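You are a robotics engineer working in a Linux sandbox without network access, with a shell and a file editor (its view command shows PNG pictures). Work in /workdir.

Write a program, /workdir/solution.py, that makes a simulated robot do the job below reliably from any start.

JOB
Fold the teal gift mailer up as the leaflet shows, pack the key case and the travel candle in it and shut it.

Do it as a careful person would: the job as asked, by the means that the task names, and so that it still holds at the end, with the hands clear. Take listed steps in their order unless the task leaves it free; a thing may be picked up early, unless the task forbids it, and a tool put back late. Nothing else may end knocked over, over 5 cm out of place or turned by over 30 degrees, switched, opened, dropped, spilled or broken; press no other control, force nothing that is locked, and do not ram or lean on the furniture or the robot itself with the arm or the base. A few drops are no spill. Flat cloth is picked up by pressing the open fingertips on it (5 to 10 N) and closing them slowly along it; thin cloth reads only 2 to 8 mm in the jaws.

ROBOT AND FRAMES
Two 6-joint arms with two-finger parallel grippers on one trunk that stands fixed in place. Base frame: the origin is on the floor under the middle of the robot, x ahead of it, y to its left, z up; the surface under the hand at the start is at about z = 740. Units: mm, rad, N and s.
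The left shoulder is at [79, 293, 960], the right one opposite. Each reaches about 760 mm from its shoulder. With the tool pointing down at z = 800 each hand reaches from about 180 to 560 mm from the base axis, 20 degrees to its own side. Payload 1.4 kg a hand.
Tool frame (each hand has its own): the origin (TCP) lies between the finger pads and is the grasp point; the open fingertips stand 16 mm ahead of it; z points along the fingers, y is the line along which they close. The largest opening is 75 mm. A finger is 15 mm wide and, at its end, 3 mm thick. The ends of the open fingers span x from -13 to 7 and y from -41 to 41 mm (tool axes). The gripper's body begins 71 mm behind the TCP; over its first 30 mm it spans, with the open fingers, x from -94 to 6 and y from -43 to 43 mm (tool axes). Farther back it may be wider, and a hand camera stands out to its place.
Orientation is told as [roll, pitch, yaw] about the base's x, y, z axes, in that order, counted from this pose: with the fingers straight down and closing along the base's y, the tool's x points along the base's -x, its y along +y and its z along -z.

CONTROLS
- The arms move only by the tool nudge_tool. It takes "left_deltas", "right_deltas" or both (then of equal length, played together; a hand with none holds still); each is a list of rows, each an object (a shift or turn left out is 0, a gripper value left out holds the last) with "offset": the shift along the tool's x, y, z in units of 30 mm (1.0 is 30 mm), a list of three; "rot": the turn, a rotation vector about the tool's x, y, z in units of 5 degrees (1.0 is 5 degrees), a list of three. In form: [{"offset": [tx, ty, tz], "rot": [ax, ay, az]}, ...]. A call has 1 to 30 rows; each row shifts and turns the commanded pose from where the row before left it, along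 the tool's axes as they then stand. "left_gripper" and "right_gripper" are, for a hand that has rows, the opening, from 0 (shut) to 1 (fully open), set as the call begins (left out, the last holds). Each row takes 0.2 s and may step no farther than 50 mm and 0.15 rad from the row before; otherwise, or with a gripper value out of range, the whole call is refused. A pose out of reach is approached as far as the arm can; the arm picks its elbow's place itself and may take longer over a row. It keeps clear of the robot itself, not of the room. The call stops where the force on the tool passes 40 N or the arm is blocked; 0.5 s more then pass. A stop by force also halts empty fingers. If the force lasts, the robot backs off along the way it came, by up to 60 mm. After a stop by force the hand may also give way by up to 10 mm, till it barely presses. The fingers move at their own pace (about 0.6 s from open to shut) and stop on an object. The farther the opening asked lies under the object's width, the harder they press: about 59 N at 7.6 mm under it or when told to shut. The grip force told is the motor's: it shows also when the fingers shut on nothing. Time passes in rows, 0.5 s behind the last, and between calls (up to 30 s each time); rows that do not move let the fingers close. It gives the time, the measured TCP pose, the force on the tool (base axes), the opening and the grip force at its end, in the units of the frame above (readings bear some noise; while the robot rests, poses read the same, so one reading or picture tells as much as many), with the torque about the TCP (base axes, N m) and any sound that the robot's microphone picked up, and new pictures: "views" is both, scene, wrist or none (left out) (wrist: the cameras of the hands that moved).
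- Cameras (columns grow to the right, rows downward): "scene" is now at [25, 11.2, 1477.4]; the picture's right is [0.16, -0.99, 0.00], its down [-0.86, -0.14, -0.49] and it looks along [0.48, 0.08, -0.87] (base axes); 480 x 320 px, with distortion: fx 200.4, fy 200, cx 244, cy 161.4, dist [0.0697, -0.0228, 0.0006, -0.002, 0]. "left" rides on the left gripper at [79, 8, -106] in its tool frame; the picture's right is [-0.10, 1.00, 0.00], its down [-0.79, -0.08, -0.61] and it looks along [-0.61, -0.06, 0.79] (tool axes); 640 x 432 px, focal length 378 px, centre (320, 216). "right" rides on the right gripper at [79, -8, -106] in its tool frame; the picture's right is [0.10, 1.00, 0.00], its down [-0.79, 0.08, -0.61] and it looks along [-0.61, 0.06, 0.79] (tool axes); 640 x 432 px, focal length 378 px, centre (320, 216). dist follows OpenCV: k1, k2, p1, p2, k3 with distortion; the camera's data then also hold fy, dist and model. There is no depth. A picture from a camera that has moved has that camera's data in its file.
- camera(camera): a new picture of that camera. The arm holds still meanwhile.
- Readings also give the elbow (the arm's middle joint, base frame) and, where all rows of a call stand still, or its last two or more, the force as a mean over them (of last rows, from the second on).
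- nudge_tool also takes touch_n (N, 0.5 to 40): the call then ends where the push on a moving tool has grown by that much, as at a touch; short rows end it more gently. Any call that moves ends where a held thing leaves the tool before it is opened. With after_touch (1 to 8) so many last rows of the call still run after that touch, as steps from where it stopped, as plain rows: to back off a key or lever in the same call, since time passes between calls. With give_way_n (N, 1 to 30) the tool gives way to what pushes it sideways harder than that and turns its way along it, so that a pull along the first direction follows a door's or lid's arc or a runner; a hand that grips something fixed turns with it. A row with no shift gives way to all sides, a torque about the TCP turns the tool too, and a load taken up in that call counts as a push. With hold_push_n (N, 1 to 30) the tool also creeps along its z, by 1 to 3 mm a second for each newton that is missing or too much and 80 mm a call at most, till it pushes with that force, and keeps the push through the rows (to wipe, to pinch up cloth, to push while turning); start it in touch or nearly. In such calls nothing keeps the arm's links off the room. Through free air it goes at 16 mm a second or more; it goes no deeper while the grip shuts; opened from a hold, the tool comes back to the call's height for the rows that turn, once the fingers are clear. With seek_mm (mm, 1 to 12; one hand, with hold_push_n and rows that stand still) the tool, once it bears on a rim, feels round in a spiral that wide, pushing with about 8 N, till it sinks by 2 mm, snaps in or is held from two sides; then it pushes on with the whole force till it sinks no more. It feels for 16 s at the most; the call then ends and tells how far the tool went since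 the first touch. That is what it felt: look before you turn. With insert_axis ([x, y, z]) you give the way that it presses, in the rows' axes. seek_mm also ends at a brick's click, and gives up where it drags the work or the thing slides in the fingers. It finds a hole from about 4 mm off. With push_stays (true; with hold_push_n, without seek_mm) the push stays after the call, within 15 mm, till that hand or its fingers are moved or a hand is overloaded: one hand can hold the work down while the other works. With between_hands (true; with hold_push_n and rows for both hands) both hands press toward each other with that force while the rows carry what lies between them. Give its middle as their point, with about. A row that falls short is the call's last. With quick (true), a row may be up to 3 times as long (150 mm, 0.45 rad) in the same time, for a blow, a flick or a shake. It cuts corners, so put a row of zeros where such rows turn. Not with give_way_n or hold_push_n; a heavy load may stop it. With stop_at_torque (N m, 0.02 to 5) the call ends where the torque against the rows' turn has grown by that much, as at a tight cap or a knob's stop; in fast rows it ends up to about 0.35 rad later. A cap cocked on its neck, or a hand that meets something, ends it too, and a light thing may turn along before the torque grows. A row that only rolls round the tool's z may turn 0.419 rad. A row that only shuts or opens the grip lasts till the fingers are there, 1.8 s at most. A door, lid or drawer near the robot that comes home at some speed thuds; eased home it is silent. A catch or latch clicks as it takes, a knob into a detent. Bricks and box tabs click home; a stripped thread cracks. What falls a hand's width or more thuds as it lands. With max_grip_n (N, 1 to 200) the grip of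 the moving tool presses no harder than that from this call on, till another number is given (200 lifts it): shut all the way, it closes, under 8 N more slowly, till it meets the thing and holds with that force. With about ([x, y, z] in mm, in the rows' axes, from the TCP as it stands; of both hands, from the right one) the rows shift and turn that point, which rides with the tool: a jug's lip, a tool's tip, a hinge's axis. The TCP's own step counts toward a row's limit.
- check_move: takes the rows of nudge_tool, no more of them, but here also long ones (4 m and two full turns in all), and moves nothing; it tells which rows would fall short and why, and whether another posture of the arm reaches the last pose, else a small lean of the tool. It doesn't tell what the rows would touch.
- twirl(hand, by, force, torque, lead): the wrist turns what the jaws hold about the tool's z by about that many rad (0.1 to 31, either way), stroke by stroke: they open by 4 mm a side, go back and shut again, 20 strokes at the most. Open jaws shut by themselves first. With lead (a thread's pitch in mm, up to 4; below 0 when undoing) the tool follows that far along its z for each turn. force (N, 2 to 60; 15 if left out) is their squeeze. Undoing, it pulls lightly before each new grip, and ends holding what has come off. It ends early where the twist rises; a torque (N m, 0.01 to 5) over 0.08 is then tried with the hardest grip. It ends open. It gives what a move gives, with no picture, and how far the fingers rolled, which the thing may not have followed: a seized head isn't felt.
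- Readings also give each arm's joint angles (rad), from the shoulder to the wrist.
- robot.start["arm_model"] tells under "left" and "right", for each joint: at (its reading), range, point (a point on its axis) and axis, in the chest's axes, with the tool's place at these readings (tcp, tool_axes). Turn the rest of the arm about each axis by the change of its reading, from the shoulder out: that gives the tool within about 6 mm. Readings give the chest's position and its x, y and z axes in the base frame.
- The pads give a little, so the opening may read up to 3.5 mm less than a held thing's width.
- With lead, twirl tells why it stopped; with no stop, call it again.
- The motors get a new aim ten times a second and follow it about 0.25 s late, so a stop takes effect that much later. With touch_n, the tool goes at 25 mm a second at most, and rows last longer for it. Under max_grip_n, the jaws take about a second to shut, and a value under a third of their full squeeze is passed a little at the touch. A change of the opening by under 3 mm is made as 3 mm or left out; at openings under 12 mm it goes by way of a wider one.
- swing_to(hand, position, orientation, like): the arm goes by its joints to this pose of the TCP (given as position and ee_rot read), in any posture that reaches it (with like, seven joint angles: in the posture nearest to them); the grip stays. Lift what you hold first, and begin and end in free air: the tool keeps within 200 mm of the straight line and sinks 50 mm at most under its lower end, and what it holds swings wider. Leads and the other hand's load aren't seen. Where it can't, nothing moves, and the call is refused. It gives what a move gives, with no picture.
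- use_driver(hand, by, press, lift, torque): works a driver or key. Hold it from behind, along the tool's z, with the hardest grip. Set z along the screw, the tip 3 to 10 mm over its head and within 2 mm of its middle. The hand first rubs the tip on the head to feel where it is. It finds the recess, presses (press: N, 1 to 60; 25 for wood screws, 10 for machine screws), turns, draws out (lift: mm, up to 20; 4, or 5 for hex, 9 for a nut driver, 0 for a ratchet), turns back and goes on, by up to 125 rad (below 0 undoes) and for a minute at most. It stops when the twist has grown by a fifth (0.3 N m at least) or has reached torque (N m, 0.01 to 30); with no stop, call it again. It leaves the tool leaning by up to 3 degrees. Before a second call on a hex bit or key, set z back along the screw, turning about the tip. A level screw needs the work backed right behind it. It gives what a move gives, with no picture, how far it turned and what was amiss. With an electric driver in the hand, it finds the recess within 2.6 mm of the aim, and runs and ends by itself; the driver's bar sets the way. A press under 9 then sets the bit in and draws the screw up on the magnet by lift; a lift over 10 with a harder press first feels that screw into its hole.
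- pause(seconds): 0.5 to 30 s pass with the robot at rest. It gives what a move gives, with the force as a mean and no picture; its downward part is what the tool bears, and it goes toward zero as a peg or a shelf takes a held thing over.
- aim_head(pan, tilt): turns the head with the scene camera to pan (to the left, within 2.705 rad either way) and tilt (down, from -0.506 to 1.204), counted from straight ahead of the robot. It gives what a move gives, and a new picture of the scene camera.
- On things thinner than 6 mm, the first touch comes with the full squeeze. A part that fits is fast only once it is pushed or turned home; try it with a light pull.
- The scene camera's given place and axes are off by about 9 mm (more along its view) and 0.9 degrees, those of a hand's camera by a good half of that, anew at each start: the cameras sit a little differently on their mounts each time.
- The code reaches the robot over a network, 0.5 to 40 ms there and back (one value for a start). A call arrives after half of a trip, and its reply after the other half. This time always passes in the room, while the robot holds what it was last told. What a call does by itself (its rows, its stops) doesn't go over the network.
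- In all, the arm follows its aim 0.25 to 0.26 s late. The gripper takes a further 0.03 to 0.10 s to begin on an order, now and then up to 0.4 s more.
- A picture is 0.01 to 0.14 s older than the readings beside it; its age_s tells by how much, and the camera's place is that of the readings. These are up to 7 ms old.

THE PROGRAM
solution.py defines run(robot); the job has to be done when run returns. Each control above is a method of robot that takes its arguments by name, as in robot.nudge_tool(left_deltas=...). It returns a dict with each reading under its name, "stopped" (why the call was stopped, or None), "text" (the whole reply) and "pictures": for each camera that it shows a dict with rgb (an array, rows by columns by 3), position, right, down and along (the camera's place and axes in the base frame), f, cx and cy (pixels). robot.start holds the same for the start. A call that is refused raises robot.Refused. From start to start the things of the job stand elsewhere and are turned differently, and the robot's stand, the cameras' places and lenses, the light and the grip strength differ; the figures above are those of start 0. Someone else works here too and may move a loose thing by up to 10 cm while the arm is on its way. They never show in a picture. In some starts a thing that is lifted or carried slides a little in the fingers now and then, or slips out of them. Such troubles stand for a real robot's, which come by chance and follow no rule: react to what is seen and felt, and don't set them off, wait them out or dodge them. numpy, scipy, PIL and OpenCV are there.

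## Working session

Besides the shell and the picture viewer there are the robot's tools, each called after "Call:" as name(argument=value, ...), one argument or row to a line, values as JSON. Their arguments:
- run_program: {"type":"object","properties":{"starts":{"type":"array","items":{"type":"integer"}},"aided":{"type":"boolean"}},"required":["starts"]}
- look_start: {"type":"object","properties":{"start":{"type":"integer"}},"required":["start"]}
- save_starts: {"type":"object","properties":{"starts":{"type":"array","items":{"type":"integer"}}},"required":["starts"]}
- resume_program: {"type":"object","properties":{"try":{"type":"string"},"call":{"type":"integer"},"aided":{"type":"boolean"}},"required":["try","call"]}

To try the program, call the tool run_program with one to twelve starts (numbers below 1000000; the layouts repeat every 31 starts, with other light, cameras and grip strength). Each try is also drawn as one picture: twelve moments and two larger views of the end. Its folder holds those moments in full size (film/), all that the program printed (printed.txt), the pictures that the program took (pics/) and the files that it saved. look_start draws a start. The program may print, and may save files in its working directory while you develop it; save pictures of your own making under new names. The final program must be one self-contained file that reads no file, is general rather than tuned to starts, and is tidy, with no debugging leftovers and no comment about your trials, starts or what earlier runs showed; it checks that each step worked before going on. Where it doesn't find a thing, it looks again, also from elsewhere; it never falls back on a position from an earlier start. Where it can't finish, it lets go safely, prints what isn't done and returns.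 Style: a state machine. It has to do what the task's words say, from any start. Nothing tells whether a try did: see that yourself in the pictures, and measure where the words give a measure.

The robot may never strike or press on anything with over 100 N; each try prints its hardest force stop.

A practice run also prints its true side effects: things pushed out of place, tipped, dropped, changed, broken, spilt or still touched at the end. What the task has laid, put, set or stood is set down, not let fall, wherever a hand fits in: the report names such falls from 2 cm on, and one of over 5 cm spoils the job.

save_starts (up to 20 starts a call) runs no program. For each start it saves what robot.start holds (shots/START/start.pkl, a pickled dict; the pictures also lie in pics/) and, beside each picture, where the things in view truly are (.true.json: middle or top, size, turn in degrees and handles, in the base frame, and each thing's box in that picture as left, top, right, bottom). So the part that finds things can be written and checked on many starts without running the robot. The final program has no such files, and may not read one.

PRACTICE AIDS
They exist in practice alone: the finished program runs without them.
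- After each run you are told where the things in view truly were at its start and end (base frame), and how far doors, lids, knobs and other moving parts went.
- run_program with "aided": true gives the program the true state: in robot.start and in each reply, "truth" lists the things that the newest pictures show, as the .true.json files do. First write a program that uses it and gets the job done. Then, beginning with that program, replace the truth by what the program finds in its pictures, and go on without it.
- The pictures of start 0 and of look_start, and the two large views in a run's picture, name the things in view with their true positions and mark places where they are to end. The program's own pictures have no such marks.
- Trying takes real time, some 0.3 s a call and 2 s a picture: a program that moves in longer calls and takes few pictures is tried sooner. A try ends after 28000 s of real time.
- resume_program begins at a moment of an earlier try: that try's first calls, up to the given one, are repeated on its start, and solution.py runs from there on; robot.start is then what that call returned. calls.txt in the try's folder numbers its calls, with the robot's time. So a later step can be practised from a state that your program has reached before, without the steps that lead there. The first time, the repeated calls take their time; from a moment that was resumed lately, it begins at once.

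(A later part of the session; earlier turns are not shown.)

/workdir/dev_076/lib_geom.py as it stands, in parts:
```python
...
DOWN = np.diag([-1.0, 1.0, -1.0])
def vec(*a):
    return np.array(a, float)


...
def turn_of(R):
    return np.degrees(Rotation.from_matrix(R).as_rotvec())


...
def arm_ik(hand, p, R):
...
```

```bash
cd /workdir; python3 dev/report.py 078; sed -n '/right_wall/,$p' runs/078_start23/trace.txt | sed -E 's/(fe|be)[LR]=[0-9]+ //g' | cut -c1-150 | head -100
```

```text
2 t=-4,-28 k=2,29 tips 2.8 1.9 | lid 91.4 tuck 88.2 wings 94.1 96.5 beak 61/125 68/105 click@ 20 fails 1
4 t=-3,-28 k=1,29 tips 3.6 4.7 | lid 91.5 tuck 88.1 wings 95.3 96.3 beak 59/127 66/105 click@ 17 20 fails 1
9 t=-5,-30 k=-2,29 tips 2.6 1.3 | lid 91.5 tuck 88.1 wings 96.6 96.6 beak 65/120 68/105 click@ 17 20 fails 0
12 t=-1,-27 k=4,30 tips 3.1 4.4 | lid 91.4 tuck 88.2 wings 94.0 92.2 beak 60/125 67/105 click@ 20 fails 0
23 t=-1,-28 k=-0,31 tips 2.1 1.8 | lid 1.0 tuck 1.2 wings 1.2 -0.4 beak click@ 20 fails 3
24 t=8,-29 k=-1,29 tips 10.1 2.7 | lid 91.4 tuck 88.1 wings 94.0 94.2 beak 60/122 66/105 click@ 20 20 fails 1
25 t=-2,-30 k=2,29 tips 0.3 1.7 | lid 91.4 tuck 88.1 wings 96.5 94.4 beak 61/122 67/105 click@ 20 17 fails 0
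26 t=0,-22 k=2,34 tips 1.1 3.3 | lid 91.4 tuck 88.2 wings 95.2 96.0 beak 62/122 66/105 click@ 17 17 fails 0
27 t=-2,-27 k=0,32 tips 1.8 3.5 | lid 91.4 tuck 88.2 wings 92.8 94.1 beak 59/128 65/105 click@ 19 20 fails 1
28 t=-8,-28 k=5,30 tips 1.7 6. | lid 91.4 tuck 88.2 wings 91.4 93.8 beak 60/126 66/105 click@ 14 14 fails 0
29 t=-2,-30 k=-4,29 tips 2.4 0.9 | lid 91.4 tuck 88.1 wings 95.2 94.3 beak 61/121 68/104 click@ 17 20 fails 2
30 t=1,-28 k=2,29 tips 4.6 1.8 | lid 91.4 tuck 88.2 wings 96.5 94.8 beak 62/120 69/104 click@ 20 19 fails 0
== 143 right_wall
145 345s fit [423.9   2.1 -90.1] 0.83 fr=80 ba=71 | [433.6   0.7 -90.3] 
152 360s under [-26.7 198.2  15.6] fr=80 ba=71 oR=8 tR=5 iR=5 | [433.6   1.  -90.2] 
153 363s upright fr=80 ba=71 oR=75 tR=7 iR=7 | [433.6   1.  -90.2] 
154 364s let go fr=80 ba=71 oR=34 | [433.6   1.  -90.2] 
156 368s fit [424.3   2.2 -90. ] 0.98 70 34 oR=34 | [433.7   0.7 -90.3] 
160 374s round lid [86.7 67.6 97.4] [86.7 67.  98.1] fr=80 ba=71 | [433.6   0.7 -90.3] 
161 377s pinched 2.40 fr=80 ba=71 | [434.6   0.7 -90.3] 
162 380s lid held [ 48.3  69.9 100.8] fr=80 ba=89 | [431.3   0.7 -89.2] 
163 383s nudged [-61.4  50.4  47.9] fr=90 ba=89 oR=34 | [431.2   0.6 -89.3] 
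164 385s free fr=83 ba=89 oR=34 | [431.2   0.6 -89.3] 
166 390s upright ba=89 oR=89 tR=5 iR=4 | [431.2   0.9 -89.5] 
167 392s rolled [-15.2  45.2  91.6] fr=83 ba=89 oR=90 tR=46 iR=14 | [431.3   0.8 -89.4] 
168 394s rolled [-15.2  42.4  59. ] fr=83 ba=89 oR=85 tR=87 iR=17 | [431.3   0.8 -89.4] 
169 395s down [-14.9  44.2  46.1] fr=83 ba=89 oR=88 tR=78 iR=40 | [431.3   0.8 -89.4] 
170 396s closing [-12.8  43.7  34.1] 48.00 fr=83 ba=89 oR=88 tR=88 iR=42 | [431.3   0.5 -89.4] 
171 398s closing [-11.2  48.8  24.8] 43.10 fr=84 ba=89 oR=90 tR=92 iR=48 | [431.3   0.8 -89.4] 
172 399s closing [-10.3  58.1  22.8] 32.30 fr=84 ba=89 oR=90 tR=93 iR=58 | [431.3   1.3 -89.4] 
174 401s closing [-9.3 73.8 25.4] 15.60 fr=83 ba=89 li=2 oR=89 tR=75 iR=96 | [431.6   1.3 -89.5] 1
175 403s roll 7 [-7.6 74.  25.4] 16.70 fr=83 ba=90 li=2 oR=90 tR=72 iR=100 | [432.8   0.8 -88.8] 1
176 405s roll 11 [-9.9 77.5 19.2] 15.40 fr=83 ba=89 oR=90 tR=75 iR=105 | [432.6   1.8 -89. ] 
177 406s roll 14 [-10.4  78.1  17.8] 16.30 fr=83 ba=89 li=2 oR=90 tR=79 iR=101 | [432.6   1.8 -89. ] 
   SOUND 178 heard: click
attempt 178 stopped in row 3 (right hand): the arm was blocked; the commanded pose is now the measured one
178 408s roll 17 [-7.  68.9 22.8] 13.20 fr=83 ba=89 li=3 wL=3 oR=90 tR=70 iR=110 | [438.3   9.3 -90.8] 1
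179 410s out ba=89 li=2 oR=90 tR=70 iR=109 | [438.3   4.6 -89.7] 1
180 412s open ba=89 oR=90 tR=70 iR=109 | [437.9   4.2 -89.4] 
181 413s away fr=83 ba=89 oR=90 tR=70 iR=109 | [437.8   4.3 -89.4] 
183 416s fit [429.1   5.8 -88.9] 0.94 89 89 oR=90 tR=70 iR=109 | [438.    4.3 -89.5] 
== 183 left_wall
185 418s fit [429.2   6.4 -88.9] 0.75 fr=83 ba=89 oR=90 tR=70 iR=109 | [437.8   4.3 -89.4] 
192 433s under [-37.5 196.5  14.1] fr=83 ba=89 oL=8 tL=5 iL=5 oR=90 tR=70 iR=108 | [438.8   5.4 -89.5] 
193 436s upright fr=83 ba=83 oL=78 tL=7 iL=6 oR=84 tR=53 iR=78 | [439.2   5.4 -89.5] 
194 438s let go fr=83 ba=83 oL=35 oR=84 tR=53 iR=78 | [439.2   5.4 -89.5] 
196 441s fit [427.5   2.1 -88.6] 0.82 80 34 fr=83 oL=35 oR=52 iR=63 | [436.4   0.2 -89. ] 
200 448s round lid [ 64.5  71.9 101.4] [ 68.5  67.  102.9] fr=83 ba=81 oL=35 oR=52 iR=63 | [436.4   0.2 -89. ] 
201 451s pinched 2.40 fr=82 ba=79 oL=34 oR=52 iR=63 | [429.6   0.8 -89.8] 
202 453s lid held [ 44.4  74.5 100.5] fr=82 ba=88 li=2 oR=52 iR=63 | [428.4  -2.  -89.8] 
204 458s upright li=2 oL=89 tL=5 iL=4 oR=52 iR=63 | [427.7  -2.7 -89. ] 
205 460s rolled [-24.1  45.7  86.2] fr=82 li=2 oL=90 tL=49 iL=13 oR=52 iR=63 | [427.6  -2.5 -89.1] 
206 461s rolled [-23.4  42.7  53.9] fr=82 li=2 oL=87 tL=88 iL=20 oR=52 iR=63 | [427.6  -2.5 -89.1] 
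207 462s down [-21.2  41.1  43.4] fr=83 li=2 oL=88 tL=89 iL=31 oR=52 iR=63 | [427.6  -2.5 -89.1] 
208 464s closing [-19.9  41.9  33.7] 48.00 fr=83 ba=88 li=2 oL=88 tL=90 iL=40 iR=63 | [427.8  -2.  -89.2] 
209 466s closing [-16.1  46.7  26. ] 43.10 fr=84 ba=88 li=2 oL=90 tL=91 iL=48 oR=52 iR=63 | [427.8  -2.  -89.2] 
210 467s closing [-14.1  55.9  23.9] 32.30 fr=84 ba=88 li=2 oL=90 tL=92 iL=58 oR=52 iR=63 | [427.8  -2.  -89.2] 
212 469s closing [-6.9 73.9 28.2] 16.50 fr=83 li=3 oL=89 tL=78 iL=92 oR=51 iR=63 | [431.4  -0.2 -91. ] 1
213 471s roll 7 [-7.2 73.2 26.9] 17.40 fr=83 li=3 oL=90 tL=74 iL=96 oR=51 iR=63 | [431.4   0.  -91. ] 1
215 473s roll 11 [-8.5 75.1 22.8] 18.00 fr=83 li=3 oL=90 tL=71 iL=103 oR=51 iR=63 | [431.4  -0.2 -91. ] 
216 474s roll 14 [-9.  77.2 21.6] 17.60 fr=83 li=3 oL=90 tL=70 iL=108 oR=51 iR=63 | [431.4  -0.5 -90.9] 
217 476s roll 17 [-9.7 79.4 18.6] 18.00 fr=83 li=3 oL=90 tL=78 iL=103 oR=51 iR=63 | [431.4  -0.7 -91. ] 
   SOUND 218 heard: click
218 477s roll 20 [-9.7 79.9 17.7] 19.40 fr=83 li=3 oL=90 tL=80 iL=101 oR=51 iR=63 | [431.4  -0.7 -91. ] 
219 479s out li=2 oL=90 tL=79 iL=100 oR=51 iR=63 | [430.   -0.7 -90.7] 
220 480s open oL=90 tL=79 iL=100 oR=51 iR=63 | [430.   -0.7 -90.7] 
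221 482s away fr=88 ba=88 oL=90 tL=79 iL=100 iR=63 | [430.3  -0.5 -90.6] 
223 485s fit [420.6   1.8 -90.8] 0.78 87 89 oL=90 tL=79 iL=100 oR=51 iR=63 | [430.   -0.7 -90.7] 
== 223 pack
224 485s filled 0 oL=90 tL=79 iL=100 oR=51 iR=63 | [430.   -0.7 -90.7] 
225 485s item travel candle [ 398.4 -390.     0. ] 0.53 oL=90 tL=79 iL=100 oR=51 iR=63 | [430.   -0.7 -90.7]  [ 405. -392.  749.  174.]
228 488s close look travel candle right 0.00 35 [ 399. -390.    0.] 0.77 fr=88 ba=88 oR=51 iR=63 | [430.3  -0.7 -90.8]  [ 405. -392.  749.  174.]
232 491s last look travel candle [ 402.3 -387.6    0. ] 0.66 fr=88 ba=88 oR=51 iR=63 | [430.3  -0.7 -90.8]  [ 405. -392.  749.  174.]
234 495s gripped [ 399.2 -387.1  745.2] 47.50 fr=88 ba=88 oR=51 iR=63 | [430.3  -0.7 -90.8] 
237 498s fit [420.6   1.9 -90.8] 0.82 fr=88 ba=88 tL=79 iL=100 oR=51 iR=63 | [430.3  -0.7 -90.8] 
241 503s over box [ 1.1 28.  98.7] fr=88 ba=88 oL=90 tL=79 iL=100 oR=51 iR=63 | [430.2  -0.6 -90.7] 
243 506s low [ 2.3 28.5 32.1] fr=88 ba=88 oL=90 tL=79 iL=100 oR=50 iR=63 | [430.2  -0.6 -90.7] 
244 507s down [ 2.1 29.5  8.2] 47.50 fr=88 ba=88 oL=90 tL=79 iL=100 oR=44 iR=63 | [429.8  -1.4 -90.5] 
246 511s packed fr=88 ba=88 oL=90 tL=79 iL=100 oR=41 iR=63 | [429.6  -2.  -90.2] 
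248 514s fit [420.3   1.2 -90.2] 0.88  | [430.  -2. -90.] 
== 248 pack
249 514s filled 1836  | [430.  -2. -90.] 
250 514s item key case [419.4 282.6 -87. ] 0.83  | [430.  -2. -90.]  [429. 280. 748. -87.]
253 518s close look key case left -87.00 35 [419.4 277.5 -87. ] 0.78 fr=88 ba=88 oL=90 tL=79 iL=100 iR=63 | [429.7  -2.  -90.1]  [429. 280. 748. -87.]
258 522s last look key case [419.4 277.8 -87. ] 0.74 fr=88 ba=88 oL=90 tL=79 iL=100 iR=63 | [429.7  -2.  -90.1]  [429. 280. 748. -87.]
260 526s gripped [419.6 280.4 745.9] 43.30 fr=88 ba=88 oL=90 tL=79 iL=100 oR=41 iR=63 | [429.6  -2.  -90.2] 
263 530s fit [420.3   1.2 -90.2] 0.90 fr=88 ba=88 oL=90 tL=79 iL=100 oR=41 iR=63 | [429.6  -2.  -90.2] 
266 534s over box [  2.8  27.3 100.3] fr=88 ba=88 oL=90 tL=79 iL=100 iR=63 | [429.7  -2.  -90.1] 
269 538s low [ 3.3 28.6 31.6] fr=88 ba=88 oL=90 tL=79 iL=100 oR=41 iR=63 | [429.6  -2.  -90.2] 
270 539s down [ 1.8 30.6  7.2] 43.30 fr=88 ba=88 oL=90 tL=79 iL=100 oR=41 iR=63 | [429.6  -2.  -90.2] 
272 544s packed fr=88 ba=88 oL=90 tL=79 iL=100 iR=63 | [429.3  -0.3 -90.6] 
274 546s fit [419.6   3.9 -90.9] 0.87  | [429.   0. -91.] 
== 274 pack
275 546s filled 5040  | [429.   0. -91.] 
== 275 left_wing
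FAIL 277 the side wall is not between the fingers
== 281 left_wing
282 558s fit [418.4   1.6 -91.6] 0.86 -1  | [428.  -2. -92.] 
FAIL 284 the side wall is not between the fingers
== 288 left_wing
289 570s fit [415.8   0.7 -93.4] 0.82 -1  | [425.  -4. -93.] 
FAIL 291 the side wall is not between the fingers
```

```bash
cd /workdir; cat > /tmp/b1.py <<'E'
import sys
exec(open('/workdir/dev/dry.py').read())
def show(run,a,b):
    L,P=pickle.load(open(f'/workdir/runs/{run}/log.pkl','rb'))
    for e in L:
        if a<=e['n']<=b and e['name']=='nudge_tool':
            r=e['reply']; s=''
            for h in ('right','left'):
                if h+'_deltas' in e['kw']:
                    A=e['arms'][h]; rd=vec(*r[h+'_position']), Rotation.from_euler('xyz', r[h+'_ee_rot']).as_matrix() @ DOWN
                    s+=f" {h} rows {len(e['kw'][h+'_deltas'])} err {A['sent'][0]-rd[0]} rot {turn_of(A['sent'][1]@rd[1].T)} dq {np.degrees(arm_ik(h,*A['sent'])-arm_ik(h,*rd))} F {vec(*r[h+'_contact_force'])} T {r[h+'_ft_torque']} w {r[h+'_width']} g {r[h+'_grasp_force']}"
            print(e['n'],r['time'],s,(r.get('stopped') or '')[:70])
if __name__=='__main__':
    for x in sys.argv[1:]:
        run,a,b=x.split(':'); print(run); show(run,int(a),int(b))
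E
python3 /tmp/b1.py 078_start23:173:179 076_start5:187:191 076_start7:166:174 078_start24:195:215 | cut -c1-260; grep -h -i 'blocked' runs/*/trace.txt | sort | uniq -c | sort -rn | head -20
```

```text
078_start23
173 400.7  right rows 3 err [ 7.6  1.7 12. ] rot [ 1.4 -2.1  0.3] dq [-0.4 -1.8  0.5 -1.5 -0.2 -0.7] F [-0.3  0.1 -0.5] T [0.03, -0.01, 0.02] w 15.8 g 2.7 stopped in row 3 (right hand): the held thing left the tool; the comma
174 401.4  right rows 1 err [ 6.4  2.4 10.3] rot [ 0.6 -1.6  0.1] dq [-0.1 -1.2 -0.4 -0.2  0.3 -0.3] F [ 5.2  4.4 -4.9] T [-0.03, 0.04, -0.04] w 15.6 g 1.9 left rows 1 err [-10.9   8.6 -19.8] rot [3.7 3.  1.1] dq [ 0.1  0.7  1.3  2.   3.2 -0.3] F [4.9 1.  4.6]
175 403.2  right rows 6 err [ 1.3 -0.5 -2. ] rot [-2.2 -0.5  0.3] dq [ 0.7  1.1 -1.1  0.9  2.  -0.5] F [-3.1 -4.3  1. ] T [0.48, 0.02, 0.01] w 16.7 g 8.0 
176 405.0  right rows 4 err [-8.9 -5.5 -9.5] rot [-2.4  1.9  0.8] dq [ 0.4  1.3  0.1  1.3  0.5 -0.7] F [0.9 0.2 3. ] T [0.15, 0.0, -0.05] w 15.4 g 0.8 
177 406.2  right rows 3 err [-16.8  -9.5 -17.5] rot [-3.3  3.9  1. ] dq [ 0.5  2.2  0.4  2.2 -0.1 -0.6] F [-1.9 -4.   6.3] T [0.35, -0.07, 0.0] w 16.3 g 6.8 
178 408.3  right rows 3 err [-24.9 -20.4 -28.7] rot [-8.   5.2  3.2] dq [ 1.2  4.1  0.7  3.   2.2 -2.9] F [-0.4 -2.9  3.8] T [1.44, 0.01, 0.22] w 13.2 g 38.3 stopped in row 3 (right hand): the arm was blocked; the commanded pose
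179 410.3  right rows 7 err [ 7.   4.7 13.8] rot [ 3.8 -1.2 -1. ] dq [-1.  -1.9 -0.1 -0.9 -2.2  1.1] F [-0.3 -1.3 -3.3] T [0.06, -0.09, 0.01] w 44.2 g 0.0 
076_start5
187 414.6  right rows 1 err [ 5.6  2.3 11.8] rot [ 1.  -1.8  0. ] dq [-0.1 -1.8  0.3 -0.5  0.2 -0.2] F [ 1.4  2.6 -3.8] T [0.05, -0.02, -0.05] w 16.0 g 3.0 left rows 1 err [ -7.4   7.  -17.2] rot [3.9 2.7 1.2] dq [0.3 0.9 0.4 1.8 3.5 0.4] F [1.6 0.8 3.1] T [-0
188 416.4  right rows 6 err [ 0.6 -1.2 -1. ] rot [-2.3 -0.5  1.2] dq [ 0.7  0.7 -0.7  0.5  1.9 -1.2] F [-2.4 -4.9 -0.5] T [0.57, -0.03, -0.05] w 16.8 g 9.4 
189 418.4  right rows 4 err [-8.9 -3.5 -8.6] rot [-1.7  1.8  0.7] dq [ 0.5  1.2  0.2  1.   0.2 -0.3] F [-0.5 -0.9  1.4] T [0.1, -0.05, -0.09] w 15.2 g 1.5 
190 419.6  right rows 3 err [-15.6  -6.  -15.8] rot [-2.8  3.8  0.8] dq [ 0.7  2.5 -0.3  2.5 -0.2 -0.1] F [-3.2 -3.5  6.2] T [0.38, -0.04, -0.05] w 16.4 g 6.0 
191 421.7  right rows 3 err [-23.6 -13.1 -24.9] rot [-5.9  5.3  3.1] dq [ 1.2  3.8  0.4  2.6  0.9 -2.3] F [0.5 1.2 0.5] T [0.09, -0.09, -0.05] w 15.2 g 7.8 stopped in row 3 (right hand): the arm was blocked; the commanded pose
076_start7
166 384.4  right rows 6 err [ 1.3 -0.8 -1.8] rot [-1.9 -0.4  0.4] dq [ 0.5  0.9 -0.9  0.6  1.7 -0.6] F [-3.8 -5.1 -0.2] T [0.45, -0.03, 0.0] w 17.4 g 7.0 
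167 385.7  right rows 4 err [-10.3  -6.2 -13.9] rot [-2.8  2.3  0.9] dq [ 0.5  2.   0.   1.3  0.5 -0.6] F [-3.8 -4.6  4.3] T [0.3, 0.01, 0.0] w 17.1 g 4.7 
168 386.8  right rows 3 err [-19.   -9.  -23.3] rot [-5.1  4.8  1.1] dq [ 1.1  4.1 -1.3  4.1  0.9 -0.3] F [ 0.5 -0.3  1.5] T [0.17, -0.04, 0.02] w 17.1 g 4.9 stopped in row 1 (right hand): the held thing left the tool; the comma
169 387.9  right rows 3 err [-18.   -8.5 -21.4] rot [-2.5  4.5  0.8] dq [ 0.3  2.6  0.6  1.6 -1.1 -0.3] F [-1.1 -4.8  6.5] T [0.19, 0.14, 0.05] w 17.1 g 4.1 left rows 3 err [-12.    9.6 -21.6] rot [4.2 3.5 1.6] dq [0.2 0.6 1.6 1.7 3.7 0.5] F [5.4 0.  4.3] T [-
170 389.1  right rows 3 err [-21.6  -9.3 -24.4] rot [-2.5  5.3  0.9] dq [ 0.4  3.   0.8  1.9 -1.7 -0.2] F [-4.1 -5.9 11. ] T [0.54, -0.15, 0.1] w 18.0 g 10.3 
171 390.7  right rows 3 err [-20.4  -8.8 -25.2] rot [-2.9  4.8  0.7] dq [ 0.6  3.3  0.6  1.7 -1.   0.1] F [-3.6 -6.2  9.3] T [0.89, -0.19, 0.16] w 19.4 g 18.8 
172 393.1  right rows 7 err [-18.2 -13.8 -10.6] rot [-2.3  3.8  1.5] dq [-0.1  0.2  2.3  1.2 -0.9 -1.7] F [0.7 0.3 0.7] T [0.11, -0.03, 0.0] w 17.4 g 1.2 stopped in row 7 (right hand): the held thing left the tool; the comma
173 394.4  right rows 1 err [-15.1 -12.9  -7.4] rot [-2.8  3.5  1.1] dq [-0.1  0.4  1.1  2.4 -0.3 -1.2] F [3.2 1.4 1.2] T [0.41, -0.15, -0.1] w 15.4 g 10.9 left rows 1 err [-11.7   9.  -21.8] rot [4.2 3.6 1.5] dq [0.3 0.9 1.2 2.1 3.7 0.3] F [ 1.3 -0.4  4.5] T 
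174 396.6  right rows 6 err [-16.4 -12.1 -18.3] rot [-4.7  3.4  2.4] dq [ 0.8  2.6  0.7  1.3  1.  -2.1] F [-1.2 -6.7  7.1] T [1.34, -0.26, 0.02] w 19.1 g 19.6 
078_start24
195 423.9  left rows 1 err [ 0.9 -0.6 -1.2] rot [-0.1  0.2 -0.4] dq [ 0.1  0.6 -0.6  0.4 -0.1 -0.4] F [-5.   1.3  1.3] T [-0.09, -0.02, 0.01] w 40.0 g 0.1 
196 424.7  left rows 1 err [-0.3  0.4  5.2] rot [-0.7 -0.   0.6] dq [-0.4 -0.9  0.3  0.4 -0.7  0.2] F [ 6.  -1.  -2.2] T [0.05, -0.08, -0.02] w 40.0 g 0.0 
197 431.3  left rows 30 err [  3.5 -13.8  10.9] rot [-4.4 -1.3 -1.3] dq [ 0.3 -0.5 -0.  -1.8 -4.2  1.3] F [ 2.9  2.1 -1.9] T [0.16, 0.06, 0.0] w 40.3 g 1.4 
198 433.4  left rows 8 err [-0.4 -5.4  2.6] rot [-2.6  0.2 -1. ] dq [-0.1  0.8 -0.6  0.3 -2.8 -0.3] F [-2.8 -0.4  0.8] T [0.09, -0.03, 0.06] w 40.3 g 0.6 
199 436.8  left rows 13 err [ 2.4 -4.4  3.8] rot [-1.  -0.  -0.5] dq [ 0.1  0.4 -0.9  0.  -1.   0.3] F [-3.1  2.4 -2.2] T [-0.07, -0.09, -0.02] w 40.3 g 0.1 
200 438.6  left rows 6 err [ 3.2 -0.   6.3] rot [-0.6 -0.8 -0.5] dq [-0.3 -0.3 -0.8  0.6 -1.  -0.4] F [ 0.5 -0.3 -1.5] T [0.02, -0.08, 0.05] w 40.0 g 0.1 
201 441.6  right rows 12 err [-3.8 -0.7  1.5] rot [0.  0.5 0.4] dq [-0.1 -0.5  0.1  0.9 -0.3 -0.4] F [5.9 1.9 0.2] T [-0.02, -0.05, -0.08] w 0.0 g 39.6 left rows 12 err [ 3.3 -1.7  4.7] rot [-0.3 -0.7 -0.4] dq [ 0.1 -0.2 -0.8  0.3 -0.3 -0.2] F [-0.2  1.2 -2.1]
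203 446.0  right rows 17 err [-1.7  2.5 -5. ] rot [-0.1  0.7  0.3] dq [ 0.3  0.9 -0.4  0.2 -0.   0.1] F [-7.1  0.7  0.3] T [-0.03, -0.1, 0.0] w 59.9 g 0.0 
204 446.8  right rows 1 err [-3.5  0.6 -8.7] rot [-0.6  0.9 -0.1] dq [ 0.3  0.7  0.7 -0.8  0.5  0.4] F [-3.3  0.2  1.4] T [0.04, -0.05, 0.02] w 59.9 g 0.1 
205 447.5  right rows 1 err [-1.3  1.4  2.7] rot [-0.1 -0.6 -0.2] dq [ 0.3 -1.1  1.3 -1.5  0.4  0.8] F [ 3.7 -0.1 -1.9] T [0.08, 0.03, 0.01] w 59.9 g 0.0 
206 451.5  right rows 5 err [-1.3  1.7  4.2] rot [-0.1 -0.4 -0.1] dq [ 0.3 -1.   0.7 -0.7  0.4  0.7] F [ 2.  -0.1 -0.1] T [0.01, -0.04, 0.01] w 2.5 g 32.1 
207 452.8  right rows 4 err [-14.1  -9.6 -23.8] rot [-4.7  3.8 -1.3] dq [0.4 0.9 1.6 2.1 4.1 0.2] F [ 4.5 -1.1  5. ] T [0.01, 0.0, 0.03] w 2.5 g 32.2 
208 455.4  left rows 10 err [-2.7 -1.7 -3.1] rot [0.  0.5 0.1] dq [ 0.3  0.4  0.4 -0.6  0.3  0.4] F [0.5 2.  2.1] T [-0.04, 0.02, -0.06] w 60.2 g 0.1 
209 457.6  left rows 8 err [ 2.3 -4.8  1.2] rot [-0.8 -0.1 -0.1] dq [ 0.4  0.5 -0.5 -0.7 -0.3  0.8] F [-2.7  2.3  2.1] T [-0.07, 0.07, -0.1] w 60.2 g 0.0 
210 459.6  left rows 7 err [-4.   1.2 -6.2] rot [ 1.5  1.5 -0.4] dq [ 0.3  1.  -0.8  1.9  0.4 -0.4] F [-3.3  1.8  2.3] T [-0.13, -0.05, -0.03] w 60.2 g 0.1 
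211 461.1  left rows 5 err [-7.7  7.1 -9.2] rot [ 2.7  1.6 -0.3] dq [ 0.3  1.1  0.1  1.5  1.1 -0.5] F [-4.3  2.4  3.9] T [-0.19, -0.05, -0.02] w 60.2 g 0.2 
212 462.3  left rows 3 err [ -8.2   5.5 -11. ] rot [ 1.4  1.3 -0.1] dq [ 0.2  0.9  1.2 -0.3  0.4  0. ] F [-0.3  0.3  3.7] T [-0.01, 0.1, -0.01] w 60.2 g 0.0 
213 463.9  left rows 5 err [-1.7 -1.2 -3.6] rot [ 0.1  0.4 -0.1] dq [ 0.2  0.6 -0.1 -0.1 -0.1  0.1] F [-2.8  2.9  2.5] T [-0.02, -0.03, -0.02] w 48.2 g 0.6 
214 465.2  left rows 4 err [-6.8  6.1 -9.4] rot [ 0.7  1.9 -0.4] dq [-0.4  0.9  0.7  0.2 -0.8 -0.5] F [ 0.5 -0.1  2.4] T [0.02, 0.06, -0.02] w 41.2 g 0.4 
215 466.3  left rows 3 err [-0.9  3.  -4.9] rot [-0.4  0.5  0.1] dq [-0.6  0.4  0.7 -1.  -0.8 -0.2] F [-0.9 -1.   3. ] T [0.03, 0.06, 0.06] w 31.4 g 0.7 
      1 attempt 178 stopped in row 3 (right hand): the arm was blocked; the commanded pose is now the measured one
      1 FAIL 43 stopped in row 13 (right hand): the arm was blocked (hand on something outside); the commanded pose is now the measured one
      1 FAIL 342 stopped in row 3 (right hand): the arm was blocked (hand on something outside); the commanded pose is now the measured one
      1 FAIL 191 stopped in row 3 (right hand): the arm was blocked; the commanded pose is now the measured one
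      1 FAIL 168 stopped in row 3 (right hand): the arm was blocked; the commanded pose is now the measured one
```

```bash
cd /workdir; python3 - <<'E'
import pickle
exec(open('/workdir/dev/dry.py').read())
L,P=pickle.load(open('runs/078_start23/log.pkl','rb'))
for e in L:
    if e['n'] in (178,): print(e['reply']['text'][:1500]); print(e['kw'])
E
grep -B12 -A6 'FAIL.*stopped' runs/078_start29/trace.txt | cut -c1-170;  grep -B10 -A6 'FAIL.*stopped' runs/078_start4/trace.txt | cut -c1-170
```

```text
time: 408.3
left_position: [484.3, 91.8, 859.9]
left_ee_rot: [0.132, -1.105, -1.647]
left_contact_force: [0.5, 3.0, -0.5]
left_ft_torque: [-0.44, -0.01, -0.22]
left_width: 2.6
left_grasp_force: 33.2
left_joint angles: [0.19, 0.62, 0.0, 1.761, 0.281, 0.527, -1.096]
left_elbow: [230.1, 266.8, 1174.9]
right_position: [416.6, -69.3, 778.9]
right_ee_rot: [-0.166, -0.515, 0.017]
right_contact_force: [-0.4, -2.9, 3.8]
right_ft_torque: [1.44, 0.01, 0.22]
right_width: 13.2
right_grasp_force: 38.3
right_joint angles: [0.688, 0.667, 0.0, 1.801, 0.361, 2.016, 0.642]
right_elbow: [202.1, -184.1, 1168.0]
right joints allow a turn about the tool's z of: [1.396, -2.793]
chest position: [-0.0, -0.1, 960.0]
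chest axes: [[1.0, 0.0, 0.0001], [0.0, 1.0, 0.0], [-0.0001, 0.0, 1.0]]
head pan, tilt: [0.002, 1.049]
heard: click
stops so far: 1
stopped in row 3 (right hand): the arm was blocked; the commanded pose is now the measured one
{'right_deltas': [{'offset': [0.08310280662319576, -0.006833883724199438, 0.04192381050670032], 'rot': [0.15456594957315056, 0.08072314361345105, -0.1028117594787435]}, {'offset': [0.0806421126033652, -0.0021163587840812557, 0.04269890590076789], 'rot': [0.14944362977429304, 0.07852247960813316, -0.09637020821283845]}, {'offset': [0.07823236720656493, 0.002551366279631117, 0.04349377005737701], 'rot': [0.14439999157588745, 0.07634292103035074, -0.08973077039495626]}]}
51 56s set aside [ 404. -392.] -0.00  | [440.    5.2   8.9] 
== 52 clear_table
53 58s item travel candle [ 402.9 -388.5    0. ] 0.85  | [440.   5.   9.]  [ 399. -392.  749. -137.]
54 58s item key case [273.3 294.6 -42. ] 0.85  | [440.   5.   9.]  [272. 291. 748. 137.]
== 54 line_up
55 58s blank [441.4   7.8   8.9] 0.92 1.00  | [440.   5.   9.] 
== 58 line_up
59 68s blank [ 461.3 -132.    17.1] 0.91 1.00  | [ 459.9 -135.4   16.9] 
== 62 line_up
63 78s blank [ 517.5 -135.3   60.7] 0.92 1.00  | [ 516.  -139.    60.7] 
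== 66 line_up
67 88s blank [512.6 -68.  109.4] 0.92 1.00  | [512.  -71.3 109. ] 
FAIL 69 stopped in row 13 (left hand): the force on the tool passed its limit at 40 N (the readings are from after the stop); the commanded pose is now the measured one
== 75 line_up
76 105s blank [521.2 -52.1 139.4] 0.92 1.00  | [520. -56. 139.] 
== 79 line_up
80 116s blank [507.  -21.2 174. ] 0.92 1.00  | [505.8 -24.4 173.8] 
== 83 line_up
84 125s blank [ 485.3  -31.3 -181.5] 0.91 0.99  | [483.9 -34.3 177.9] 
24 29s item key case [357.   78.9  34.5] 0.74  | [ 465.9 -114.2 -114. ]  [356.  83. 748.  35.]
27 34s close look key case left 34.50 30 [359.4  79.5  34.5] 0.72  | [ 466.  -114.2 -114.1]  [356.  83. 748.  35.]
30 36s last look key case [357.6  76.8  37.5] 0.71  | [ 466.  -114.2 -114.1]  [356.  83. 748.  35.]
32 40s gripped [358.4  79.  745.5] 43.40  | [ 466.  -114.2 -114.1] 
37 47s set aside [396. 376.] -34.50  | [ 466.  -114.3 -114.1] 
== 38 clear_table
39 49s item travel candle [ 309.  -347.4    0. ] 0.69  | [ 465.9 -114.2 -114. ]  [ 307. -342.  749. -115.]
40 49s item key case [396.  368.1   0. ] 0.79  | [ 465.9 -114.2 -114. ]  [395. 373. 748.   0.]
== 40 line_up
41 49s blank [ 466.5 -118.3 -113.8] 0.89 0.99  | [ 465.9 -114.2 -114. ] 
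FAIL 43 stopped in row 13 (right hand): the arm was blocked (hand on something outside); the commanded pose is now the measured one
== 49 line_up
50 68s blank [ 399.   -73.1 -123.3] 0.90 0.99  | [ 398.8  -68.7 -123.5] 
== 53 line_up
54 78s blank [ 422.5  -37.8 -164.9] 0.89 0.97  | [ 422.1  -33.6 -165.2] 
== 57 line_up
58 88s blank [ 468.6  -28.3 -176.5] 0.89 0.99  | [ 468.   -24.  -176.8] 
```

```bash
cd /workdir; python3 /tmp/b1.py 078_start29:56:70 078_start4:42:44 | cut -c1-420; python3 - <<'E'
import pickle
exec(open('/workdir/dev/dry.py').read())
for run,n in (('078_start29',69),('078_start4',43)):
    L,P=pickle.load(open(f'runs/{run}/log.pkl','rb'))
    for e in L:
        if e['n']==n:
            print(e['reply']['text'][:1300])
            for h in ('left','right'):
                if h+'_deltas' in e['kw']: print(h,[round(np.linalg.norm(r['offset'])*30) for r in e['kw'][h+'_deltas']], e['arms'][h]['goal'][0], e['arms'][h]['goal'][1][:,2].round(2))
E
```

```text
078_start29
56 61.5  right rows 12 err [-0.6 -1.6 -4. ] rot [-0.7  0.6 -0.3] dq [-0.   0.9 -0.5  0.5  0.4  0.2] F [0.9 0.6 2.8] T [-0.04, 0.06, 0.03] w 0.0 g 41.4 left rows 12 err [-5.5 -0.9 -4.8] rot [-0.4  0.9  0.2] dq [ 0.   0.4  0.8 -0.4 -0.4  0.4] F [-1.  -0.6  1.1] T [0.05, 0.0, -0.04] w 0.0 g 43.9 
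57 64.7  right rows 13 err [  3.9 -23.  -10.7] rot [-5.7  0.1 -0.4] dq [-1.   1.9 -1.  -1.   5.5 -1.7] F [-3.2  4.4  4.4] T [0.02, -0.03, -0.06] w 0.0 g 41.5 left rows 13 err [-15.8  -4.2 -19.4] rot [ 0.4  2.6 -0.6] dq [ 1.2  2.4  0.7 -0.7 -0.9  0.8] F [-4.3  5.6  5.9] T [-0.04, -0.04, -0.05] w 0.0 g 43.3 
58 68.2  right rows 15 err [-1.  -1.8  4. ] rot [-0.6 -0.6  0.4] dq [-0.1 -0.7 -0.2  0.1  0.4 -0.6] F [ 0.7  0.2 -0.7] T [0.03, -0.01, -0.02] w 0.0 g 42.1 left rows 15 err [0.3 4.2 0.9] rot [ 0.4  0.3 -0.3] dq [-0.4  0.5 -0.8  0.4  0.5 -0.7] F [-4.9 -2.7 -1.9] T [-0.01, -0.06, 0.05] w 0.0 g 43.9 
60 71.3  right rows 11 err [-0.7  0.9 -1.3] rot [ 0.3  0.6 -0.1] dq [-0.   0.6 -0.3  0.1 -0.4 -0. ] F [-0.4  0.   1.8] T [-0.08, 0.0, 0.01] w 0.0 g 41.3 left rows 11 err [-5.4 -0.9 -8.8] rot [0.1 1.  0. ] dq [ 0.3  1.   0.6 -0.6 -0.3  0.3] F [0.7 1.1 1.7] T [0.05, 0.06, -0.03] w 0.0 g 43.3 
61 74.4  right rows 13 err [ 20.5  -9.  -22.3] rot [-1.8 -4.4  0.6] dq [-0.3  2.6 -1.6 -5.4  1.6 -0.7] F [-10.4   2.3   6.1] T [0.02, -0.05, -0.01] w 0.0 g 41.0 left rows 13 err [-11.6   2.6 -16.1] rot [ 1.7  1.8 -0.5] dq [ 0.9  2.4  0.1 -0.1 -0.1  0.5] F [-1.   4.6  5.6] T [0.04, 0.03, -0.05] w 0.0 g 44.0 
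62 78.2  right rows 16 err [-3.3 -0.4  1.8] rot [-0.4  0.   0.1] dq [-0.  -0.8  0.5  0.1  0.4 -0.1] F [ 3.1 -0.5  1.8] T [0.03, -0.04, -0.04] w 0.0 g 41.5 left rows 16 err [-1.3  2.2 -1. ] rot [ 0.3  0.6 -0.4] dq [-0.1  0.3  0.   0.2  0.5 -0.5] F [-5.1 -2.2 -3.2] T [0.02, -0.06, 0.01] w 0.0 g 43.6 
64 81.8  right rows 14 err [-1.2  1.8 -5.7] rot [0.7 0.7 0.1] dq [-0.   1.2 -0.2 -0.3 -0.6  0.1] F [-0.6 -0.7  1.7] T [-0.05, 0.01, 0.03] w 0.0 g 42.0 left rows 14 err [ -3.2  -1.9 -10.4] rot [0.3 0.4 0.4] dq [ 0.4  0.6  1.1 -1.1  0.5  0.6] F [ 1.5 -0.5  1.6] T [0.06, 0.09, -0.04] w 0.0 g 43.9 
65 85.0  right rows 13 err [ -4.5   8.7 -23.7] rot [0.3 1.3 0.3] dq [ 0.9  2.9 -0.3 -1.5 -0.2  0.6] F [-11.9  -0.6   7.1] T [0.0, -0.01, 0.05] w 0.0 g 42.0 left rows 13 err [-43.7  16.5 -26. ] rot [ 4.2  8.4 -1.4] dq [ 0.8  1.7  2.3  5.3 -0.8 -0.2] F [ 6.5 -2.   3.5] T [0.04, 0.01, -0.01] w 0.0 g 44.1 
66 88.4  right rows 14 err [-2.3 -1.9  3.7] rot [-0.3  0.3  0.5] dq [-0.2 -0.2 -0.6  0.9  0.4 -0.7] F [ 2.9 -0.6  1.4] T [0.05, -0.08, -0.05] w 0.0 g 41.9 left rows 14 err [2.4 2.3 0.1] rot [ 0.3  0.2 -0.3] dq [-0.1  0.8 -0.9  0.3  0.3 -0.3] F [-5.  -2.8 -3.6] T [0.02, -0.08, 0.05] w 0.0 g 43.7 
68 91.4  right rows 11 err [-3.9  2.4 -3.2] rot [ 0.3  1.  -0.2] dq [ 0.3  0.8  0.1 -0.1 -0.6  0.6] F [-0.2  0.   1.5] T [-0.11, 0.03, 0.02] w 0.0 g 41.9 left rows 11 err [-3.1 -1.6 -9.5] rot [-0.3  0.9 -0. ] dq [ 0.1  1.2  0.2 -0.8 -0.6  0.2] F [-5.3  3.6  1.7] T [-0.02, 0.0, -0.02] w 0.0 g 43.4 
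69 94.5  right rows 13 err [ 60.7 -21.9 -14.4] rot [-3.1 -4.3  0.8] dq [ -1.6   8.9 -14.4   1.7   2.9  -2.7] F [ 3.3 -0.4  0.1] T [0.03, 0.05, -0.02] w 0.0 g 42.0 left rows 13 err [-41.1 -39.4 -13.1] rot [ 1.1  1.6 -0.5] dq [ 8.6  2.7 -0.9 -0.7  1.1  8.1] F [-1.7  1.3  0. ] T [-0.01, -0.03, 0.01] w 0.0 g 0.1 stopped in row 13 (left hand): the force on the tool passed its limit 
70 95.4  left rows 2 err [ 1.7 -1.5 -1.9] rot [ 0.  -0.1  0.1] dq [ 0.1  0.6 -0.5 -0.2  0.1  0.1] F [-2.2  1.4  0.4] T [-0.04, 0.04, -0.04] w 0.0 g 0.1 
078_start4
42 53.4  right rows 15 err [12.8  3.9 20.5] rot [ 0.4 -3.3 -0.4] dq [ 0.3 -2.5  0.2 -1.3 -0.4  0.8] F [13.2 -1.2 -2.5] T [-0.01, 0.07, 0.03] w 0.0 g 38.0 left rows 15 err [-3.8 -1.5 -6.3] rot [0.1 0.3 0.5] dq [ 0.3  0.   1.4 -1.2  0.2  0.8] F [-0.2  0.1  1.7] T [0.04, 0.07, 0.0] w 0.0 g 42.7 
43 57.1  right rows 13 err [-88.1   7.5 -41.9] rot [-0.9 20.3  1.1] dq [ 1.6  4.6  2.1 13.6 -0.2  0.5] F [-6.6  0.6  0.2] T [0.03, -0.06, -0.01] w 0.0 g 37.6 left rows 13 err [-32.3  25.4 -26. ] rot [ 5.3  6.8 -0.2] dq [-0.6  1.6  2.3  4.5  1.9 -1.4] F [ 0.8 -0.7 -0.4] T [-0.02, -0.07, 0.03] w 0.0 g 42.0 stopped in row 13 (right hand): the arm was blocked (hand on something
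44 58.1  left rows 2 err [ 1.4 -0.3  3.7] rot [-0.5 -0.6 -0.2] dq [-0.1 -0.6  0.4 -0.5 -0.4 -0.2] F [ 1.4 -1.7 -0.7] T [-0.01, 0.0, -0.01] w 0.0 g 42.2 
time: 94.5
left_position: [319.5, 35.6, 758.5]
left_ee_rot: [-0.199, -0.079, -0.01]
left_contact_force: [-1.7, 1.3, 0.0]
left_ft_torque: [-0.01, -0.03, 0.01]
left_width: 0.0
left_grasp_force: 0.1
left_joint angles: [0.672, 0.635, 0.0, 1.943, 0.379, 1.461, 0.663]
left_elbow: [198.0, 190.2, 1172.0]
right_position: [398.7, -263.2, 758.3]
right_ee_rot: [0.234, -0.011, -0.028]
right_contact_force: [3.3, -0.4, 0.1]
right_ft_torque: [0.03, 0.05, -0.02]
right_width: 0.0
right_grasp_force: 42.0
right_joint angles: [-0.007, 0.698, 0.0, 1.838, 0.588, 1.339, 0.023]
right_elbow: [249.9, -301.0, 1162.1]
left joints allow a turn about the tool's z of: [2.793, -1.396]
right joints allow a turn about the tool's z of: [2.094, -2.094]
chest position: [-0.0, 0.0, 960.0]
chest axes: [[1.0, 0.0, 0.0], [0.0, 1.0, 0.0], [0.0, 0.0, 1.0]]
head pan, tilt: [0.002, 1.051]
stops so far: 1, the hardest at 40 N
stopped in row 13 (left hand): the force on the tool passed its limit at 40 N (the readings are from after the stop); the commanded pose is now the measured one
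left [9, 9, 11, 11, 21, 21, 22, 23, 23, 23, 24, 24, 26] [292.1   0.1 757.3] [ 0.1 -0.2 -1. ]
right [9, 9, 5, 5, 12, 29, 24, 24, 23, 23, 22, 21, 21] [ 447.7 -276.4  757.3] [ 0.1  0.2 -1. ]
time: 57.1
left_position: [490.1, 80.6, 767.4]
left_ee_rot: [-0.25, -0.305, 0.026]
left_contact_force: [0.8, -0.7, -0.4]
left_ft_torque: [-0.02, -0.07, 0.03]
left_width: 0.0
left_grasp_force: 42.0
left_joint angles: [0.4, 0.843, 0.0, 1.522, 0.4, 1.466, 0.407]
left_elbow: [259.9, 216.2, 1136.1]
right_position: [528.7, -238.6, 780.3]
right_ee_rot: [0.265, -0.351, -0.125]
right_contact_force: [-6.6, 0.6, 0.2]
right_ft_torque: [0.03, -0.06, -0.01]
right_width: 0.0
right_grasp_force: 37.6
right_joint angles: [0.044, 0.787, 0.0, 1.574, 0.393, 1.367, 0.162]
right_elbow: [267.0, -291.0, 1146.1]
left joints allow a turn about the tool's z of: [2.443, -1.571]
right joints allow a turn about the tool's z of: [1.92, -2.269]
chest position: [0.1, 0.0, 960.0]
chest axes: [[1.0, 0.0, 0.0], [0.0, 1.0, 0.0], [0.0, 0.0, 1.0]]
head pan, tilt: [0.002, 1.051]
stops so far: 1
stopped in row 13 (right hand): the arm was blocked (hand on something outside); the commanded pose is now the measured one
left [9, 9, 19, 18, 21, 14, 8, 8, 7, 7, 7, 7, 7] [493.3  89.2 756.9] [ 0.2 -0.2 -0.9]
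right [15, 9, 13, 13, 20, 15, 14, 14, 14, 14, 14, 14, 14] [ 474.1 -234.1  756.9] [ 0.2  0.2 -0.9]
```

```bash
cd /workdir; cat dev/show.py; ls runs/078_start4/ runs/078_start4/film | head -40; ls runs/078_start4/pics | head -50; python3 /tmp/b1.py 078_start4:38:49 | cut -c1-330
```

```text
import sys,glob,cv2,numpy as np,os
# usage: show.py RUN idx,idx.. [cols] [scale]   (indices into pics taken after the start; 'all')
run=sorted(glob.glob(f'runs/{sys.argv[1]}*'))[-1] if sys.argv[1]!='last' else sorted(glob.glob('runs/*'),key=lambda s:int(os.path.basename(s).split('_')[0]))[-1]
fs=sorted([f for f in glob.glob(run+'/pics/*.png') if not os.path.basename(f).startswith('000')],key=lambda f:(int(os.path.basename(f).split('_')[0]),f))
a=sys.argv[2]
idx=range(len(fs)) if a=='all' else (range(len(fs))[slice(*[int(x) if x else None for x in a.split(':')])] if ':' in a else [int(i) for i in a.split(',')])
cols=int(sys.argv[3]) if len(sys.argv)>3 else 2;sc=float(sys.argv[4]) if len(sys.argv)>4 else 1
W,H=int(640*sc),int(432*sc);ims=[]
for i in idx:
    im=cv2.imread(fs[i])
    if 'scene' in fs[i]: pass
    im=cv2.resize(im,(W,H),interpolation=cv2.INTER_AREA if sc<1 and 'scene' not in fs[i] else cv2.INTER_CUBIC)
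    im=(255*(im/255.)**0.75).astype('uint8')
    cv2.putText(im,f'{i}:'+os.path.basename(fs[i])[:-4],(3,14),0,0.5,(0,0,255),1);ims.append(im)
while len(ims)%cols:ims.append(np.zeros((H,W,3),'uint8'))
cv2.imwrite('v/a.png',np.vstack([np.hstack(ims[i:i+cols]) for i in range(0,len(ims),cols)]));print(run,len(fs))
runs/078_start4/:
calls.txt
film
film.png
log.pkl
pics
printed.txt
solution.py
trace.txt

runs/078_start4/film:
00_0s.png
01_30s.png
02_85s.png
03_133s.png
04_255s.png
05_374s.png
06_427s.png
07_484s.png
08_513s.png
09_559s.png
10_668s.png
11_682s.png
000_left.json
000_left.png
000_right.json
000_right.png
000_scene.json
000_scene.png
002_scene.json
002_scene.png
004_left.json
004_left.png
005_right.json
005_right.png
007_scene.json
007_scene.png
009_left.json
009_left.png
012_left.json
012_left.png
014_left.json
014_left.png
018_right.json
018_right.png
020_right.json
020_right.png
023_right.json
023_right.png
025_scene.json
025_scene.png
026_scene.json
026_scene.png
027_scene.json
027_scene.png
030_left.json
030_left.png
034_left.json
034_left.png
044_scene.json
044_scene.png
045_scene.json
045_scene.png
046_scene.json
046_scene.png
058_scene.json
058_scene.png
063_scene.json
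063_scene.png
068_scene.json
068_scene.png
070_left.json
070_left.png
078_start4
38 48.9  left rows 8 err [-1.4  0.8 -1.8] rot [-0.2  0.5 -0.2] dq [-0.2  0.3  0.1  0.1  0.1 -0.4] F [-4.1 -3.9 -3.4] T [0.0, -0.11, 0.04] w 74.5 g 0.0 
42 53.4  right rows 15 err [12.8  3.9 20.5] rot [ 0.4 -3.3 -0.4] dq [ 0.3 -2.5  0.2 -1.3 -0.4  0.8] F [13.2 -1.2 -2.5] T [-0.01, 0.07, 0.03] w 0.0 g 38.0 left rows 15 err [-3.8 -1.5 -6.3] rot [0.1 0.3 0.5] dq [ 0.3  0.   1.4 -1.2  0.2  0.8] F [-0.2  0.1  1.7] T [0.04, 0.07, 0.0] w 0.0 g 42.7 
43 57.1  right rows 13 err [-88.1   7.5 -41.9] rot [-0.9 20.3  1.1] dq [ 1.6  4.6  2.1 13.6 -0.2  0.5] F [-6.6  0.6  0.2] T [0.03, -0.06, -0.01] w 0.0 g 37.6 left rows 13 err [-32.3  25.4 -26. ] rot [ 5.3  6.8 -0.2] dq [-0.6  1.6  2.3  4.5  1.9 -1.4] F [ 0.8 -0.7 -0.4] T [-0.02, -0.07, 0.03] w 0.0 g 42.0 stopped in row 13 (right
44 58.1  left rows 2 err [ 1.4 -0.3  3.7] rot [-0.5 -0.6 -0.2] dq [-0.1 -0.6  0.4 -0.5 -0.4 -0.2] F [ 1.4 -1.7 -0.7] T [-0.01, 0.0, -0.01] w 0.0 g 42.2 
45 60.0  left rows 7 err [3.3 2.6 8.8] rot [-0.9 -1.3 -0.3] dq [-0.6 -1.5  0.7 -0.7 -0.7 -0.8] F [ 4.1 -2.9 -0.8] T [-0.03, -0.06, 0.07] w 0.0 g 42.1 
46 60.9  right rows 2 err [1.6 0.7 0.8] rot [-0.1 -0.9 -0.2] dq [ 0.2 -0.5  0.8 -1.4  0.3  0.2] F [-0.3  0.3 -1.6] T [-0.03, -0.01, 0.05] w 0.0 g 37.5 
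47 62.9  right rows 7 err [-4.7 -0.7 -2.2] rot [ 0.4 -0.3  0.2] dq [-0.2 -0.9  2.1 -1.4 -0.5 -0.2] F [ 1.2  0.1 -0.2] T [-0.02, -0.04, -0.05] w 0.0 g 38.1 
48 65.8  left rows 12 err [ 0.1  2.6 -3.8] rot [-0.9 -0.2 -0.4] dq [-0.8  0.6  0.1 -0.4 -0.9 -1.1] F [-3.5 -3.8 -3. ] T [0.03, -0.1, 0.14] w 0.0 g 42.5 
49 68.0  right rows 8 err [-2.9 -2.  -3.3] rot [-0.5 -0.6  0.3] dq [-0.4 -1.1  2.  -1.6  0.2 -0.8] F [-3.6  3.5 -4.3] T [-0.01, -0.08, -0.1] w 0.0 g 37.8 
```

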